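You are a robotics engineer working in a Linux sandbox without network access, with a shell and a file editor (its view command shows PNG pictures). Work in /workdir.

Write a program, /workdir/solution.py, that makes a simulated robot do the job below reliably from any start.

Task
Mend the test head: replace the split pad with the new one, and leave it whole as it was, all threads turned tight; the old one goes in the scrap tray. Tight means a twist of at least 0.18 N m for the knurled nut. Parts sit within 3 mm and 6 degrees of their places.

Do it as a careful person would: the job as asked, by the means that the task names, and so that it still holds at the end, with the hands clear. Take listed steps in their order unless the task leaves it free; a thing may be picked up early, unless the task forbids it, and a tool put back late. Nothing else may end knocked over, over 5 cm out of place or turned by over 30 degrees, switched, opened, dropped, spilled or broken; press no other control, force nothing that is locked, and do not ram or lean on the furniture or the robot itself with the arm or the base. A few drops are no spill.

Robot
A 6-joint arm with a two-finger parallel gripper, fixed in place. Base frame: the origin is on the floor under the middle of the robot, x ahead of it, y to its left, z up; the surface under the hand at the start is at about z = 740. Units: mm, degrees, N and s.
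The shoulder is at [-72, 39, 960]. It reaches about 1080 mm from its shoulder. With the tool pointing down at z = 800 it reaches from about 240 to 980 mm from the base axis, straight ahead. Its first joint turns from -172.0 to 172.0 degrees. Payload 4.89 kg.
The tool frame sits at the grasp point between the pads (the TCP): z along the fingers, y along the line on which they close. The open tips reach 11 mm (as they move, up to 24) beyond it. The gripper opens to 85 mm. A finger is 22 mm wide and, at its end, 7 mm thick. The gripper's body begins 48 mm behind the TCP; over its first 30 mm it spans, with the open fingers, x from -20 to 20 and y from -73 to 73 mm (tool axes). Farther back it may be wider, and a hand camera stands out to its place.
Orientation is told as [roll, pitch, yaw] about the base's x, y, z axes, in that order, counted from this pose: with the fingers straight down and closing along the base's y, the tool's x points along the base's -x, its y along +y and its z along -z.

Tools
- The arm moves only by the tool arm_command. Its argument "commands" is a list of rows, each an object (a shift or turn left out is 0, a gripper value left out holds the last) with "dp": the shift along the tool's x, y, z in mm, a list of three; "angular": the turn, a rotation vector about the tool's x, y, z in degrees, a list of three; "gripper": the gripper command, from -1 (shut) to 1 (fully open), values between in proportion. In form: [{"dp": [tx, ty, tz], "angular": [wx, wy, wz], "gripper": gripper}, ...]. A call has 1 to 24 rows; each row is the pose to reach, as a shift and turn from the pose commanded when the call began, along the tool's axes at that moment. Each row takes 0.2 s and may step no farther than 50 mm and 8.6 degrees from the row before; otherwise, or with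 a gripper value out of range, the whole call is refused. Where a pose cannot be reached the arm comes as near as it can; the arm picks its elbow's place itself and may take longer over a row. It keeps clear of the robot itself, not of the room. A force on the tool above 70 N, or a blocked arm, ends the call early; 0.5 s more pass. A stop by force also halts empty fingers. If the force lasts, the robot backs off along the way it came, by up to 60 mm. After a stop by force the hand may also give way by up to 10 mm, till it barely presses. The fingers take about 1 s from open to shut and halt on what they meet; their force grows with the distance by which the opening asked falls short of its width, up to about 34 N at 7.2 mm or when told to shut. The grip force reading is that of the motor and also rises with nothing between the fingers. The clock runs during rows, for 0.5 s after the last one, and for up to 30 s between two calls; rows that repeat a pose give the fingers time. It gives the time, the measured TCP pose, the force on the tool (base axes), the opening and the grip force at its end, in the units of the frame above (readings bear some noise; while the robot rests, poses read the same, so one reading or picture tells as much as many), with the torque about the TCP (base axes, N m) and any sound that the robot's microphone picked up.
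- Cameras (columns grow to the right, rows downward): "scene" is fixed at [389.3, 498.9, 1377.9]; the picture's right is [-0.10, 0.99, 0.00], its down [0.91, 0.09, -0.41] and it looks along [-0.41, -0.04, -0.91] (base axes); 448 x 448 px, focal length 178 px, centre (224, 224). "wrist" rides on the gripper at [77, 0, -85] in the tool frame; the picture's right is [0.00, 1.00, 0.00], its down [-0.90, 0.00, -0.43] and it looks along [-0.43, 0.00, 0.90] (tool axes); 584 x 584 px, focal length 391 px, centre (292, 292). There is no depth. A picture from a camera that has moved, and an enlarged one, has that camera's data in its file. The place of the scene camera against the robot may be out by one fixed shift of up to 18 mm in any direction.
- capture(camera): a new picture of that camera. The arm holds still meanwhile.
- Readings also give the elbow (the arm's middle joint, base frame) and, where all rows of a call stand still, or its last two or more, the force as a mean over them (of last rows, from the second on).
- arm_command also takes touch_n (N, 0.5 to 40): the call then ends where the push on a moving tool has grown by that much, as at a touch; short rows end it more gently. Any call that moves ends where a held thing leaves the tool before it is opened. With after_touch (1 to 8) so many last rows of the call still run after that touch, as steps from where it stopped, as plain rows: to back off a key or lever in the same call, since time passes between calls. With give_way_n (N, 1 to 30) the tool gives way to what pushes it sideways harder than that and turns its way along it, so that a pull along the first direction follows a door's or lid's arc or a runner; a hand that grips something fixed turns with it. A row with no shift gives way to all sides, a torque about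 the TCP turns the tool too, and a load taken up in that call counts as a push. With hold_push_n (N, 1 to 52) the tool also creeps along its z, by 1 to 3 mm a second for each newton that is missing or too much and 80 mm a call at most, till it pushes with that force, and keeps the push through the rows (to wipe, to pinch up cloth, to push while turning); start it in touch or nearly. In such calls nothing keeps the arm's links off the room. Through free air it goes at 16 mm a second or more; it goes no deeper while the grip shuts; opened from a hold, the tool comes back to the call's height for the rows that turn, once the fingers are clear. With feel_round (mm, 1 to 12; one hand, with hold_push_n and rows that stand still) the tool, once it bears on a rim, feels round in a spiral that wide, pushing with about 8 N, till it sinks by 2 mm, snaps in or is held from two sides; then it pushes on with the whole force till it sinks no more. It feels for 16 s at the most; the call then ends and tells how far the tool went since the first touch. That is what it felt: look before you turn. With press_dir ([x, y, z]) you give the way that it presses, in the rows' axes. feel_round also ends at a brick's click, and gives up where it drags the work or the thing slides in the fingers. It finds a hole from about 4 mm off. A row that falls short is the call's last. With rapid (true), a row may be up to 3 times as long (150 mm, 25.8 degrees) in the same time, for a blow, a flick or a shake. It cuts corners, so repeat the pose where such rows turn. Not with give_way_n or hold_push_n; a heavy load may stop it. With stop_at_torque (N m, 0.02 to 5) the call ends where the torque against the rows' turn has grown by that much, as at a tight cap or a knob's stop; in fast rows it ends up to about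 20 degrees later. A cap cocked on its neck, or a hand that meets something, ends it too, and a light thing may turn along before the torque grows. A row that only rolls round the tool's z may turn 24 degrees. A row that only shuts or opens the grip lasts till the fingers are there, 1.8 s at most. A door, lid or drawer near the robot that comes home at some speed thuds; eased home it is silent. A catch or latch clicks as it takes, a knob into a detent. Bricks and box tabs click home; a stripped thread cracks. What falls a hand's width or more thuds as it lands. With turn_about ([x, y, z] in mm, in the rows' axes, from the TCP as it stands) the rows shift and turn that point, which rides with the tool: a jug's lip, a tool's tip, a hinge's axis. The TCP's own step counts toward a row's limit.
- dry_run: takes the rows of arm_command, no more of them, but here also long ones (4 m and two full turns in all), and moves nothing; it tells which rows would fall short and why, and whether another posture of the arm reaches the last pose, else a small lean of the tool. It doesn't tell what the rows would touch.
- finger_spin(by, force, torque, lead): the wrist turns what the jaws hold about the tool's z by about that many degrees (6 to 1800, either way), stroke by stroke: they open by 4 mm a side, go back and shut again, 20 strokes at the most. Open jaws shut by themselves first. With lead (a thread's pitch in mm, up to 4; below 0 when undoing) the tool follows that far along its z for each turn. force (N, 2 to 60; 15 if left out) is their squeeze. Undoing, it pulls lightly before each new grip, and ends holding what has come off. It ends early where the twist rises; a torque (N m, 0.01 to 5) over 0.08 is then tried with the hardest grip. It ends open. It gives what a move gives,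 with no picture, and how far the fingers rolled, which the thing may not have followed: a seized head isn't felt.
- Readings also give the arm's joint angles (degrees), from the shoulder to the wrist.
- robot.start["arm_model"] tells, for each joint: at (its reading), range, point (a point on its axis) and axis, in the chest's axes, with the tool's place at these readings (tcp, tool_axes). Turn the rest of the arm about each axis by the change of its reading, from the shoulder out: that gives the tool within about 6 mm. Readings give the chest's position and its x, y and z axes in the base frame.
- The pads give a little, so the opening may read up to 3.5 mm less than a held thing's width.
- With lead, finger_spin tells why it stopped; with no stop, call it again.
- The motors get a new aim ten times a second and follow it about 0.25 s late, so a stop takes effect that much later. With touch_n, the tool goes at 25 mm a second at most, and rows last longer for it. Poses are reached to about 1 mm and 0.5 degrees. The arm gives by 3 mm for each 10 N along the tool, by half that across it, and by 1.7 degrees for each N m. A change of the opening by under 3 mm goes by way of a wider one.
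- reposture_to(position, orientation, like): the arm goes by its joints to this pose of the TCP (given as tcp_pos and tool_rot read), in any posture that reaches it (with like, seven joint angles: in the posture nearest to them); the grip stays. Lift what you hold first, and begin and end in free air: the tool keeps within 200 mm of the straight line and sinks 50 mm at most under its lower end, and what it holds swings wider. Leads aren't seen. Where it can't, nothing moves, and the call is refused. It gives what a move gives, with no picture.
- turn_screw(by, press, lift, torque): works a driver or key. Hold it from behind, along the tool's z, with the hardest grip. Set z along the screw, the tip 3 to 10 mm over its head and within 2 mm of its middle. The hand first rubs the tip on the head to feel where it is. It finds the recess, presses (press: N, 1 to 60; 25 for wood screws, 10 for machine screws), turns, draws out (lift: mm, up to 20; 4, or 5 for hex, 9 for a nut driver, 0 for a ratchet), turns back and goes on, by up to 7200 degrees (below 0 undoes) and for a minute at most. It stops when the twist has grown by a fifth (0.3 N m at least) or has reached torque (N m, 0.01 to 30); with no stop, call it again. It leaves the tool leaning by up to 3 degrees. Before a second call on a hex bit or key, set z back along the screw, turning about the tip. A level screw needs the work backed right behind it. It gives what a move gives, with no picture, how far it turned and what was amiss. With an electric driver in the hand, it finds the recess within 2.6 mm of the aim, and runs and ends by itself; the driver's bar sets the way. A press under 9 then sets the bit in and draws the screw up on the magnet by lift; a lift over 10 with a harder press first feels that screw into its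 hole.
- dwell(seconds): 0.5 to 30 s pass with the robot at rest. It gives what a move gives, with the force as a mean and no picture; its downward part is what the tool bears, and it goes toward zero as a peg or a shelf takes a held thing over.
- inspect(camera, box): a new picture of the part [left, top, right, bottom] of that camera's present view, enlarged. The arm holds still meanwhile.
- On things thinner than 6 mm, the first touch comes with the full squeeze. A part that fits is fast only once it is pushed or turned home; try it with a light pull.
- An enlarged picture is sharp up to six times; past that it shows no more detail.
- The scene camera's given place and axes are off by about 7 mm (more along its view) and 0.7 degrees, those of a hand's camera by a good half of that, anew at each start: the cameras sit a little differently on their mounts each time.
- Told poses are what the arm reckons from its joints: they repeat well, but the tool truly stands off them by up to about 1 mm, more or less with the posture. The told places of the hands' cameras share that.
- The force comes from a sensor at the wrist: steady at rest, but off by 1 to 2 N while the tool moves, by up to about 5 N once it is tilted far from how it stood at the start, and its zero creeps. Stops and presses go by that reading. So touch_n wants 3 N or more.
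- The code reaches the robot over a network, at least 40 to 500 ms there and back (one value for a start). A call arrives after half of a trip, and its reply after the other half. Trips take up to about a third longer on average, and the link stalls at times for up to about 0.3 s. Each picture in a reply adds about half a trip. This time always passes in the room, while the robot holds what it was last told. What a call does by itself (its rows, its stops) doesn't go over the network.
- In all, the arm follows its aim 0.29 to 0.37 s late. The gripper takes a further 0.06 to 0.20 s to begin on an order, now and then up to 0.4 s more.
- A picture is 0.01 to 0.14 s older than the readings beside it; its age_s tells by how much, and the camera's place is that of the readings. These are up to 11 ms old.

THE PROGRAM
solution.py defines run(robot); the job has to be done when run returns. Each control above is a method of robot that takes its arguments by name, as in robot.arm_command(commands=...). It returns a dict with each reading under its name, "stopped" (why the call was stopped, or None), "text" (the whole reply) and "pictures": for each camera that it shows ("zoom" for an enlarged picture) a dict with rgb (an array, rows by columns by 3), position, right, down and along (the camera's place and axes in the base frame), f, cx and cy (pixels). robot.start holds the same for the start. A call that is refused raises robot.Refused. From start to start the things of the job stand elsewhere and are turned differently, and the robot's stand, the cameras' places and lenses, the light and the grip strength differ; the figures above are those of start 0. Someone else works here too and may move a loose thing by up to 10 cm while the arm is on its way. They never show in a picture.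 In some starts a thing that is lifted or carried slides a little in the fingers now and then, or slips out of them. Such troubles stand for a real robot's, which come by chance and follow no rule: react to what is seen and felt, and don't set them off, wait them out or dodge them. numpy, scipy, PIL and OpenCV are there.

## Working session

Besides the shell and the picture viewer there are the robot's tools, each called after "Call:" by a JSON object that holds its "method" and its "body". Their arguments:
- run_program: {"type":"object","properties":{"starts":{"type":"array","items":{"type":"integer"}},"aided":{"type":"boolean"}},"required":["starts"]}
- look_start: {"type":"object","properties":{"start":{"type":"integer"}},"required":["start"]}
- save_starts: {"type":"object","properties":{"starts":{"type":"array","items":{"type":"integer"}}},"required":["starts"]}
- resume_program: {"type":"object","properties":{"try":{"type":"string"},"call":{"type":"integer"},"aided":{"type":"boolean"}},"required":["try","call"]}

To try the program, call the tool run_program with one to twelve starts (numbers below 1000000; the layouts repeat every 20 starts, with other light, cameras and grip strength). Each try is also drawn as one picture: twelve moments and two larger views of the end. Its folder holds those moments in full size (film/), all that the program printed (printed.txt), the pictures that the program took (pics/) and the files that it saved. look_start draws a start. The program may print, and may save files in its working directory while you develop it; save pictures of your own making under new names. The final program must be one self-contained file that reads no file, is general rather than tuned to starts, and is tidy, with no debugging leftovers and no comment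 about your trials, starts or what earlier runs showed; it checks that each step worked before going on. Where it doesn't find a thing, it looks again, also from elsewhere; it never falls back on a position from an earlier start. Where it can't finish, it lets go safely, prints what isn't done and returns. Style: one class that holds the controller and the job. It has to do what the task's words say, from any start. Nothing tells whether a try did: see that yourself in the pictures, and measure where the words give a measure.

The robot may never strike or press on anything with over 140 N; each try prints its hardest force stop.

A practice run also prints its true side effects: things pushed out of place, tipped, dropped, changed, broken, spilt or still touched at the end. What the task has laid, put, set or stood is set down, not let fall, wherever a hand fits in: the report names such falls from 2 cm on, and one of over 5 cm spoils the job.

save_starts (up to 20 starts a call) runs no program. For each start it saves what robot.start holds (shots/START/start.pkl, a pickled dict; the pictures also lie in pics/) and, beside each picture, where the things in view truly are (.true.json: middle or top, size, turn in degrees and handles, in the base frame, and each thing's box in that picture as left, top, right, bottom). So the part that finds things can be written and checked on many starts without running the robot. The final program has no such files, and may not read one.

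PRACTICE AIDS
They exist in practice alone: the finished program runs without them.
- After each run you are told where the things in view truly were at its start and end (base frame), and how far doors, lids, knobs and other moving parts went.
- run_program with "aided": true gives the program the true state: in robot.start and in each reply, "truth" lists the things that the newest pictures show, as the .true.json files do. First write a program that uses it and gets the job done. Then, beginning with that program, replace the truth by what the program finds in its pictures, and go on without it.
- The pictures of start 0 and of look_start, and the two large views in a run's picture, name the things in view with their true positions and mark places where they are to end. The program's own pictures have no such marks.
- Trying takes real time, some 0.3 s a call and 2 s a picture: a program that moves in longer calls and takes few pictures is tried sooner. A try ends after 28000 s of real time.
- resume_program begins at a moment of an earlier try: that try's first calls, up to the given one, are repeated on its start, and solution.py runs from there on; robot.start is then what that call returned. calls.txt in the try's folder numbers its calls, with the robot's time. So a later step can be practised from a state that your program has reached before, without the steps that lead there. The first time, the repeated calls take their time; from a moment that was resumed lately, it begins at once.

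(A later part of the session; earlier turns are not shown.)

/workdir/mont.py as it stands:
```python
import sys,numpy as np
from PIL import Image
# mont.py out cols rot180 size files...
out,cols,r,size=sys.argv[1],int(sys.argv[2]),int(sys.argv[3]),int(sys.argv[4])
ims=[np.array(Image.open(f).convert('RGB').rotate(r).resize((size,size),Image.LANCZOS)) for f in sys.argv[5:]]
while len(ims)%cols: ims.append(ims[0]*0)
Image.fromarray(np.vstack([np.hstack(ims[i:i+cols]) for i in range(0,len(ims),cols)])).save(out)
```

View /tmp/a.png

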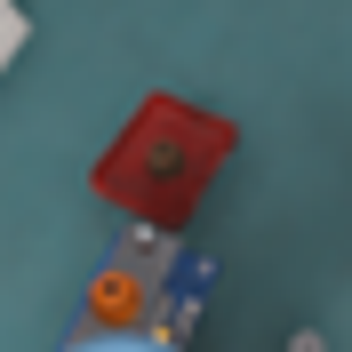

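Call:
{"method": "run_program", "body": {"starts": [4000,4001,4002,4003,4014,4016,4017,4018,4019,50006,60008,70011]}}

```text
start 4000: the program ran to its end; ended at 911 s after 376 calls; force stops 0; side effects: none; picture: runs/039_start4000/film.png
truly, at the start (base frame, mm): backing ring middle [228.0, 685.0, 816.0], turned 0.0 degrees; new pad middle [355.0, 533.0, 752.0], turned -57.0 degrees; pad holder middle [228.0, 685.0, 834.0], turned 0.0 degrees; scrap top [461.0, 643.0, 744.0], turned -172.0 degrees; scrap tray middle [461.0, 643.0, 753.0], turned -172.0 degrees
truly, at the end (base frame, mm): new pad middle [228.0, 684.0, 832.0], turned -57.0 degrees; pad holder middle [228.0, 684.0, 834.0], turned 0.0 degrees; centring nose middle [228.0, 685.0, 855.0], turned 1.0 degrees; knurled nut middle [175.0, 685.0, 847.0], turned 129.0 degrees; knurled nut middle [281.0, 685.0, 848.0], turned 154.0 degrees; split pad middle [461.0, 643.0, 756.0], turned 0.0 degrees; scrap top [461.0, 643.0, 744.0], turned -172.0 degrees; leaflet middle [270.0, 890.0, 873.0], turned 13.0 degrees; scrap tray middle [461.0, 643.0, 753.0], turned -172.0 degrees
The first nut is tight: it bears a twist of 0.32 N m.
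The second nut is tight: it bears a twist of 0.36 N m.
The test head is mended and the split pad is in the scrap tray.

start 4001: the program ran to its end; ended at 787 s after 338 calls; force stops 0; side effects: none; picture: runs/039_start4001/film.png
truly, at the start (base frame, mm): backing ring middle [328.0, 685.0, 816.0], turned 0.0 degrees; new pad middle [389.0, 584.0, 752.0], turned -18.0 degrees; pad holder middle [328.0, 685.0, 834.0], turned 0.0 degrees; centring nose middle [328.0, 685.0, 855.0], turned 0.0 degrees; knurled nut middle [275.0, 685.0, 848.0], turned 0.0 degrees; knurled nut middle [381.0, 685.0, 848.0], turned 0.0 degrees; split pad middle [328.0, 685.0, 832.0], turned 0.0 degrees; scrap top [585.0, 657.0, 744.0], turned 103.0 degrees
truly, at the end (base frame, mm): new pad middle [328.0, 685.0, 832.0], turned -18.0 degrees; pad holder middle [328.0, 684.0, 833.0], turned 0.0 degrees; centring nose middle [328.0, 685.0, 855.0], turned 0.0 degrees; knurled nut middle [275.0, 685.0, 847.0], turned 121.0 degrees; knurled nut middle [381.0, 685.0, 847.0], turned 116.0 degrees; split pad middle [585.0, 658.0, 756.0], turned 0.0 degrees; scrap top [585.0, 657.0, 744.0], turned 103.0 degrees; leaflet middle [245.0, 919.0, 873.0], turned 5.0 degrees; scrap tray middle [585.0, 657.0, 753.0], turned 103.0 degrees
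The first nut is tight: it bears a twist of 0.47 N m.
The second nut is tight: it bears a twist of 0.41 N m.
The test head is mended and the split pad is in the scrap tray.

start 4002: the program ran to its end; ended at 797 s after 360 calls; force stops 0; side effects: none; picture: runs/039_start4002/film.png
truly, at the start (base frame, mm): new pad middle [624.0, 470.0, 752.0], turned 176.0 degrees; pad holder middle [378.0, 635.0, 834.0], turned 0.0 degrees; centring nose middle [378.0, 635.0, 855.0], turned 0.0 degrees; knurled nut middle [325.0, 635.0, 848.0], turned 0.0 degrees; knurled nut middle [431.0, 635.0, 848.0], turned 0.0 degrees; split pad middle [378.0, 635.0, 832.0], turned 0.0 degrees; scrap top [547.0, 674.0, 744.0], turned -44.0 degrees
truly, at the end (base frame, mm): new pad middle [378.0, 634.0, 832.0], turned 176.0 degrees; pad holder middle [377.0, 634.0, 834.0], turned 0.0 degrees; centring nose middle [378.0, 635.0, 855.0], turned -3.0 degrees; knurled nut middle [325.0, 635.0, 847.0], turned 126.0 degrees; knurled nut middle [431.0, 635.0, 847.0], turned 146.0 degrees; split pad middle [547.0, 674.0, 756.0], turned 0.0 degrees; scrap top [547.0, 674.0, 744.0], turned -44.0 degrees; scrap tray middle [547.0, 674.0, 753.0], turned -44.0 degrees; leaflet middle [294.0, 930.0, 873.0], turned 8.0 degrees
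Trying again: the nose is no longer where it was seen.
The first nut is tight: it bears a twist of 0.32 N m.
The second nut is tight: it bears a twist of 0.35 N m.
The test head is mended and the split pad is in the scrap tray.

start 4003: the program ran to its end; ended at 835 s after 360 calls; force stops 0; side effects: none; picture: runs/039_start4003/film.png
truly, at the start (base frame, mm): backing ring middle [278.0, 535.0, 816.0], turned 0.0 degrees; new pad middle [465.0, 478.0, 752.0], turned -133.0 degrees; pad holder middle [278.0, 535.0, 834.0], turned 0.0 degrees; centring nose middle [278.0, 535.0, 855.0], turned 0.0 degrees; knurled nut middle [225.0, 535.0, 848.0], turned 0.0 degrees; knurled nut middle [331.0, 535.0, 848.0], turned 0.0 degrees; split pad middle [278.0, 535.0, 832.0], turned 0.0 degrees; scrap top [498.0, 595.0, 744.0], turned 0.0 degrees
truly, at the end (base frame, mm): new pad middle [278.0, 534.0, 832.0], turned -134.0 degrees; pad holder middle [278.0, 534.0, 834.0], turned 0.0 degrees; centring nose middle [278.0, 535.0, 855.0], turned 0.0 degrees; knurled nut middle [225.0, 535.0, 847.0], turned 48.0 degrees; knurled nut middle [331.0, 535.0, 847.0], turned 146.0 degrees; split pad middle [498.0, 596.0, 756.0], turned 0.0 degrees; scrap top [498.0, 595.0, 744.0], turned 0.0 degrees; scrap tray middle [498.0, 595.0, 753.0], turned 0.0 degrees; leaflet middle [339.0, 874.0, 873.0], turned -3.0 degrees
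The first nut is tight: it bears a twist of 0.33 N m.
The second nut is tight: it bears a twist of 0.37 N m.
The test head is mended and the split pad is in the scrap tray.

start 4014: the program ran to its end; ended at 935 s after 343 calls; force stops 0; side effects: none; picture: runs/039_start4014/film.png
truly, at the start (base frame, mm): backing ring middle [328.0, 685.0, 816.0], turned 0.0 degrees; new pad middle [367.0, 527.0, 752.0], turned -126.0 degrees; pad holder middle [328.0, 685.0, 834.0], turned 0.0 degrees; centring nose middle [328.0, 685.0, 855.0], turned 0.0 degrees; knurled nut middle [275.0, 685.0, 848.0], turned 0.0 degrees; knurled nut middle [381.0, 685.0, 848.0], turned 0.0 degrees; split pad middle [328.0, 685.0, 832.0], turned 0.0 degrees; scrap top [538.0, 706.0, 744.0], turned 85.0 degrees
truly, at the end (base frame, mm): new pad middle [328.0, 685.0, 832.0], turned -126.0 degrees; pad holder middle [327.0, 684.0, 834.0], turned 0.0 degrees; centring nose middle [328.0, 685.0, 855.0], turned 0.0 degrees; knurled nut middle [275.0, 685.0, 847.0], turned 125.0 degrees; knurled nut middle [381.0, 685.0, 847.0], turned 133.0 degrees; split pad middle [538.0, 707.0, 756.0], turned 0.0 degrees; scrap top [538.0, 706.0, 744.0], turned 85.0 degrees; scrap tray middle [538.0, 706.0, 753.0], turned 85.0 degrees; leaflet middle [304.0, 991.0, 873.0], turned -20.0 degrees
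The first nut is tight: it bears a twist of 0.37 N m.
The second nut is tight: it bears a twist of 0.38 N m.
The test head is mended and the split pad is in the scrap tray.

start 4016: the program ran to its end; ended at 860 s after 372 calls; force stops 0; side effects: none; picture: runs/039_start4016/film.png
truly, at the start (base frame, mm): new pad middle [418.0, 556.0, 752.0], turned -123.0 degrees; pad holder middle [328.0, 685.0, 834.0], turned 0.0 degrees; centring nose middle [328.0, 685.0, 855.0], turned 0.0 degrees; knurled nut middle [275.0, 685.0, 848.0], turned 0.0 degrees; split pad middle [328.0, 685.0, 832.0], turned 0.0 degrees; scrap top [484.0, 704.0, 744.0], turned 74.0 degrees
truly, at the end (base frame, mm): new pad middle [328.0, 685.0, 832.0], turned -123.0 degrees; pad holder middle [328.0, 684.0, 834.0], turned 0.0 degrees; centring nose middle [328.0, 685.0, 855.0], turned 0.0 degrees; knurled nut middle [275.0, 685.0, 847.0], turned 124.0 degrees; knurled nut middle [381.0, 685.0, 848.0], turned 153.0 degrees; split pad middle [484.0, 703.0, 756.0], turned 0.0 degrees; scrap top [484.0, 704.0, 744.0], turned 74.0 degrees; scrap tray middle [484.0, 704.0, 753.0], turned 74.0 degrees; leaflet middle [348.0, 904.0, 873.0], turned 4.0 degrees
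The first nut is tight: it bears a twist of 0.34 N m.
The second nut is tight: it bears a twist of 0.32 N m.
The test head is mended and the split pad is in the scrap tray.

start 4017: the program ran to its end; ended at 773 s after 350 calls; force stops 0; side effects: none; picture: runs/039_start4017/film.png
truly, at the start (base frame, mm): new pad middle [383.0, 404.0, 752.0], turned 73.0 degrees; pad holder middle [278.0, 585.0, 834.0], turned 0.0 degrees; centring nose middle [278.0, 585.0, 855.0], turned 0.0 degrees; knurled nut middle [225.0, 585.0, 848.0], turned 0.0 degrees; knurled nut middle [331.0, 585.0, 848.0], turned 0.0 degrees; scrap top [448.0, 628.0, 744.0], turned -83.0 degrees
truly, at the end (base frame, mm): new pad middle [278.0, 584.0, 832.0], turned 74.0 degrees; pad holder middle [278.0, 584.0, 834.0], turned 0.0 degrees; centring nose middle [278.0, 585.0, 855.0], turned 0.0 degrees; knurled nut middle [225.0, 585.0, 847.0], turned 128.0 degrees; knurled nut middle [331.0, 585.0, 847.0], turned 147.0 degrees; split pad middle [449.0, 628.0, 756.0], turned 0.0 degrees; scrap top [448.0, 628.0, 744.0], turned -83.0 degrees; scrap tray middle [448.0, 628.0, 753.0], turned -83.0 degrees; leaflet middle [284.0, 891.0, 873.0], turned -6.0 degrees
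The first nut is tight: it bears a twist of 0.38 N m.
The second nut is tight: it bears a twist of 0.38 N m.
The test head is mended and the split pad is in the scrap tray.

start 4018: the program ran to its end; ended at 788 s after 370 calls; force stops 0; side effects: none; picture: runs/039_start4018/film.png
truly, at the start (base frame, mm): backing ring middle [378.0, 685.0, 816.0], turned 0.0 degrees; new pad middle [428.0, 552.0, 752.0], turned -127.0 degrees; pad holder middle [378.0, 685.0, 834.0], turned 0.0 degrees; centring nose middle [378.0, 685.0, 855.0], turned 0.0 degrees; knurled nut middle [431.0, 685.0, 848.0], turned 0.0 degrees; split pad middle [378.0, 685.0, 832.0], turned 0.0 degrees; scrap top [598.0, 745.0, 744.0], turned 0.0 degrees
truly, at the end (base frame, mm): new pad middle [378.0, 684.0, 832.0], turned -127.0 degrees; pad holder middle [378.0, 684.0, 834.0], turned 0.0 degrees; centring nose middle [378.0, 685.0, 855.0], turned 0.0 degrees; knurled nut middle [325.0, 685.0, 847.0], turned 126.0 degrees; knurled nut middle [431.0, 685.0, 847.0], turned -166.0 degrees; split pad middle [596.0, 744.0, 756.0], turned 3.0 degrees; scrap top [598.0, 745.0, 744.0], turned 0.0 degrees; scrap tray middle [598.0, 745.0, 753.0], turned 0.0 degrees; leaflet middle [484.0, 1035.0, 873.0], turned 2.0 degrees
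The first nut is tight: it bears a twist of 0.33 N m.
The second nut is tight: it bears a twist of 0.33 N m.
The test head is mended and the split pad is in the scrap tray.

start 4019: the program ran to its end; ended at 920 s after 369 calls; force stops 0; side effects: none; picture: runs/039_start4019/film.png
truly, at the start (base frame, mm): backing ring middle [378.0, 685.0, 816.0], turned 0.0 degrees; new pad middle [427.0, 573.0, 752.0], turned 46.0 degrees; pad holder middle [378.0, 685.0, 834.0], turned 0.0 degrees; scrap top [577.0, 619.0, 744.0], turned 163.0 degrees
truly, at the end (base frame, mm): new pad middle [378.0, 684.0, 832.0], turned 46.0 degrees; pad holder middle [377.0, 684.0, 834.0], turned 0.0 degrees; centring nose middle [378.0, 685.0, 855.0], turned -15.0 degrees; knurled nut middle [325.0, 685.0, 847.0], turned 121.0 degrees; knurled nut middle [431.0, 685.0, 847.0], turned 164.0 degrees; split pad middle [577.0, 620.0, 756.0], turned 0.0 degrees; scrap top [577.0, 619.0, 744.0], turned 163.0 degrees; leaflet middle [446.0, 866.0, 873.0], turned 8.0 degrees; scrap tray middle [577.0, 619.0, 753.0], turned 163.0 degrees
Trying again: the first nut is no longer where it was seen.
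The first nut is tight: it bears a twist of 0.31 N m.
The second nut is tight: it bears a twist of 0.34 N m.
The test head is mended and the split pad is in the scrap tray.

start 50006: the program ran to its end; ended at 912 s after 383 calls; force stops 0; side effects: none; picture: runs/039_start50006/film.png
truly, at the start (base frame, mm): backing ring middle [278.0, 735.0, 816.0], turned 0.0 degrees; new pad middle [461.0, 695.0, 752.0], turned 50.0 degrees; pad holder middle [278.0, 735.0, 834.0], turned 0.0 degrees; centring nose middle [278.0, 735.0, 855.0], turned 0.0 degrees; knurled nut middle [225.0, 735.0, 848.0], turned 0.0 degrees; knurled nut middle [331.0, 735.0, 848.0], turned 0.0 degrees; split pad middle [278.0, 735.0, 832.0], turned 0.0 degrees; scrap top [498.0, 795.0, 744.0], turned 0.0 degrees
truly, at the end (base frame, mm): new pad middle [278.0, 734.0, 832.0], turned 49.0 degrees; pad holder middle [277.0, 734.0, 834.0], turned 0.0 degrees; centring nose middle [278.0, 735.0, 855.0], turned 1.0 degrees; knurled nut middle [225.0, 735.0, 847.0], turned 128.0 degrees; knurled nut middle [331.0, 735.0, 847.0], turned 64.0 degrees; split pad middle [498.0, 795.0, 756.0], turned 0.0 degrees; scrap top [498.0, 795.0, 744.0], turned 0.0 degrees; leaflet middle [169.0, 931.0, 873.0], turned 17.0 degrees; scrap tray middle [498.0, 795.0, 753.0], turned 0.0 degrees
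Trying again: the second nut slipped out of the fingers.
Trying again: the second nut was set down for a straighter grip.
The first nut is tight: it bears a twist of 0.33 N m.
The second nut is tight: it bears a twist of 0.36 N m.
The test head is mended and the split pad is in the scrap tray.

start 60008: the program ran to its end; ended at 853 s after 378 calls; force stops 0; side effects: none; picture: runs/039_start60008/film.png
truly, at the start (base frame, mm): backing ring middle [378.0, 685.0, 816.0], turned 0.0 degrees; new pad middle [253.0, 791.0, 752.0], turned -2.0 degrees; pad holder middle [378.0, 685.0, 834.0], turned 0.0 degrees; centring nose middle [378.0, 685.0, 855.0], turned 0.0 degrees; knurled nut middle [325.0, 685.0, 848.0], turned 0.0 degrees; knurled nut middle [431.0, 685.0, 848.0], turned 0.0 degrees; split pad middle [378.0, 685.0, 832.0], turned 0.0 degrees; scrap top [598.0, 745.0, 744.0], turned 0.0 degrees
truly, at the end (base frame, mm): new pad middle [378.0, 684.0, 832.0], turned -2.0 degrees; pad holder middle [378.0, 684.0, 834.0], turned 0.0 degrees; centring nose middle [378.0, 685.0, 855.0], turned 0.0 degrees; knurled nut middle [325.0, 685.0, 847.0], turned 126.0 degrees; knurled nut middle [431.0, 685.0, 847.0], turned 152.0 degrees; scrap top [598.0, 745.0, 744.0], turned 0.0 degrees; leaflet middle [373.0, 993.0, 873.0], turned -2.0 degrees; scrap tray middle [598.0, 745.0, 753.0], turned 0.0 degrees
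The first nut is tight: it bears a twist of 0.37 N m.
The second nut is tight: it bears a twist of 0.35 N m.
The test head is mended and the split pad is in the scrap tray.

start 70011: the program ran to its end; ended at 875 s after 355 calls; force stops 0; side effects: none; picture: runs/039_start70011/film.png
truly, at the start (base frame, mm): new pad middle [363.0, 869.0, 752.0], turned 79.0 degrees; pad holder middle [278.0, 685.0, 834.0], turned 0.0 degrees; centring nose middle [278.0, 685.0, 855.0], turned 0.0 degrees; knurled nut middle [225.0, 685.0, 848.0], turned 0.0 degrees; knurled nut middle [331.0, 685.0, 848.0], turned 0.0 degrees; split pad middle [278.0, 685.0, 832.0], turned 0.0 degrees; scrap top [455.0, 628.0, 744.0], turned 97.0 degrees
truly, at the end (base frame, mm): new pad middle [278.0, 684.0, 832.0], turned 84.0 degrees; pad holder middle [277.0, 684.0, 834.0], turned 0.0 degrees; centring nose middle [278.0, 685.0, 855.0], turned 22.0 degrees; knurled nut middle [225.0, 685.0, 847.0], turned 129.0 degrees; knurled nut middle [331.0, 685.0, 847.0], turned 148.0 degrees; split pad middle [455.0, 628.0, 756.0], turned 0.0 degrees; scrap top [455.0, 628.0, 744.0], turned 97.0 degrees; scrap tray middle [455.0, 628.0, 753.0], turned 97.0 degrees; leaflet middle [359.0, 1039.0, 873.0], turned 5.0 degrees
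The first nut is tight: it bears a twist of 0.33 N m.
The second nut is tight: it bears a twist of 0.35 N m.
The test head is mended and the split pad is in the scrap tray.
```

```bash
cd /workdir && python3 mont.py /tmp/a.png 4 0 320 $(ls runs/039_start60008/pics/*.png | tail -4) $(ls runs/039_start50006/pics/*_zoom.png | tail -8); md5sum solution.py runs/039_start60008/solution.py
```

```text
eda2d94b0cca841da569cf5d27b3da9b  solution.py
eda2d94b0cca841da569cf5d27b3da9b  runs/039_start60008/solution.py
```

View /tmp/a.png

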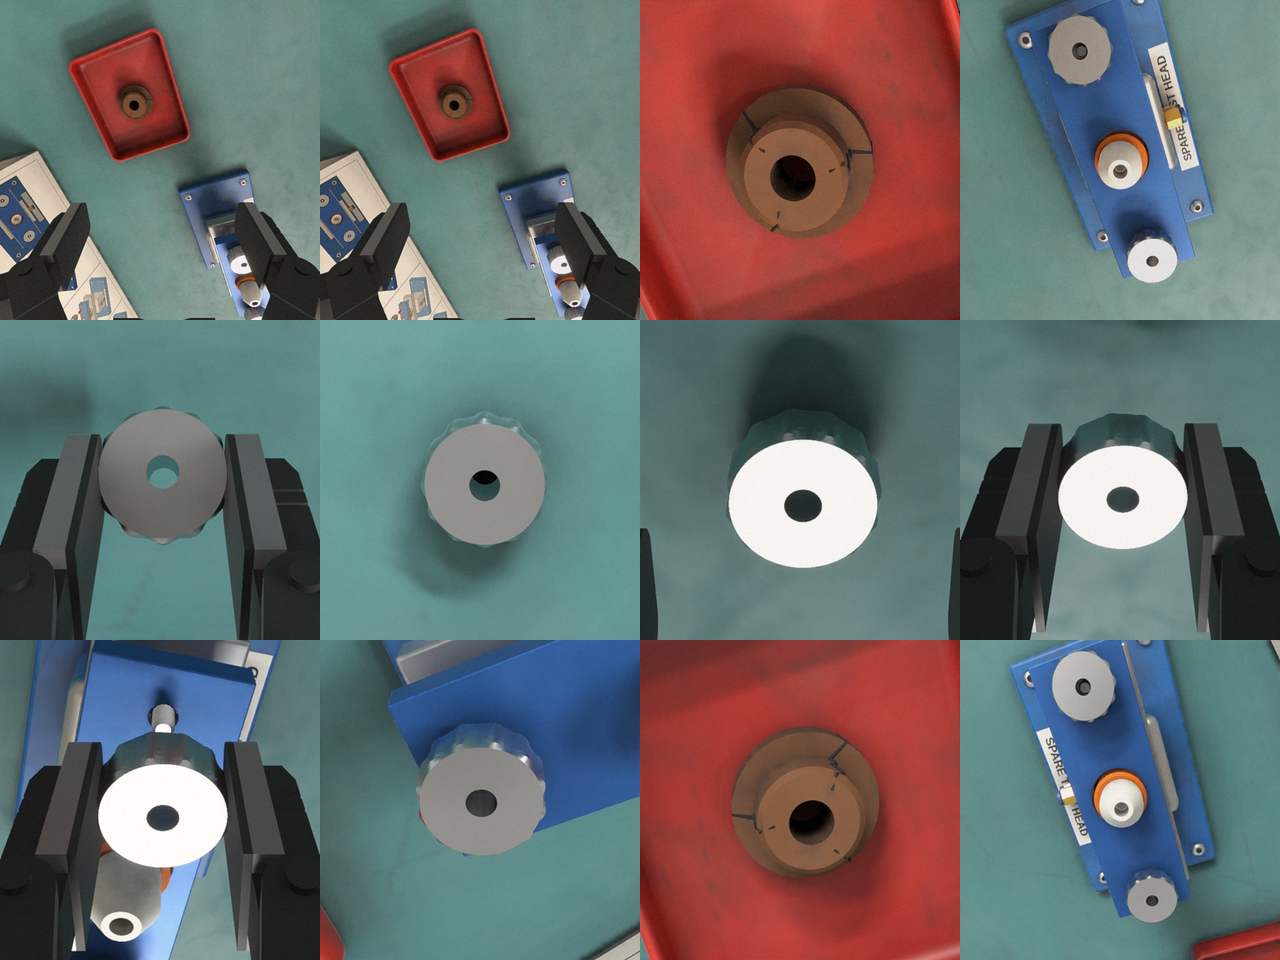

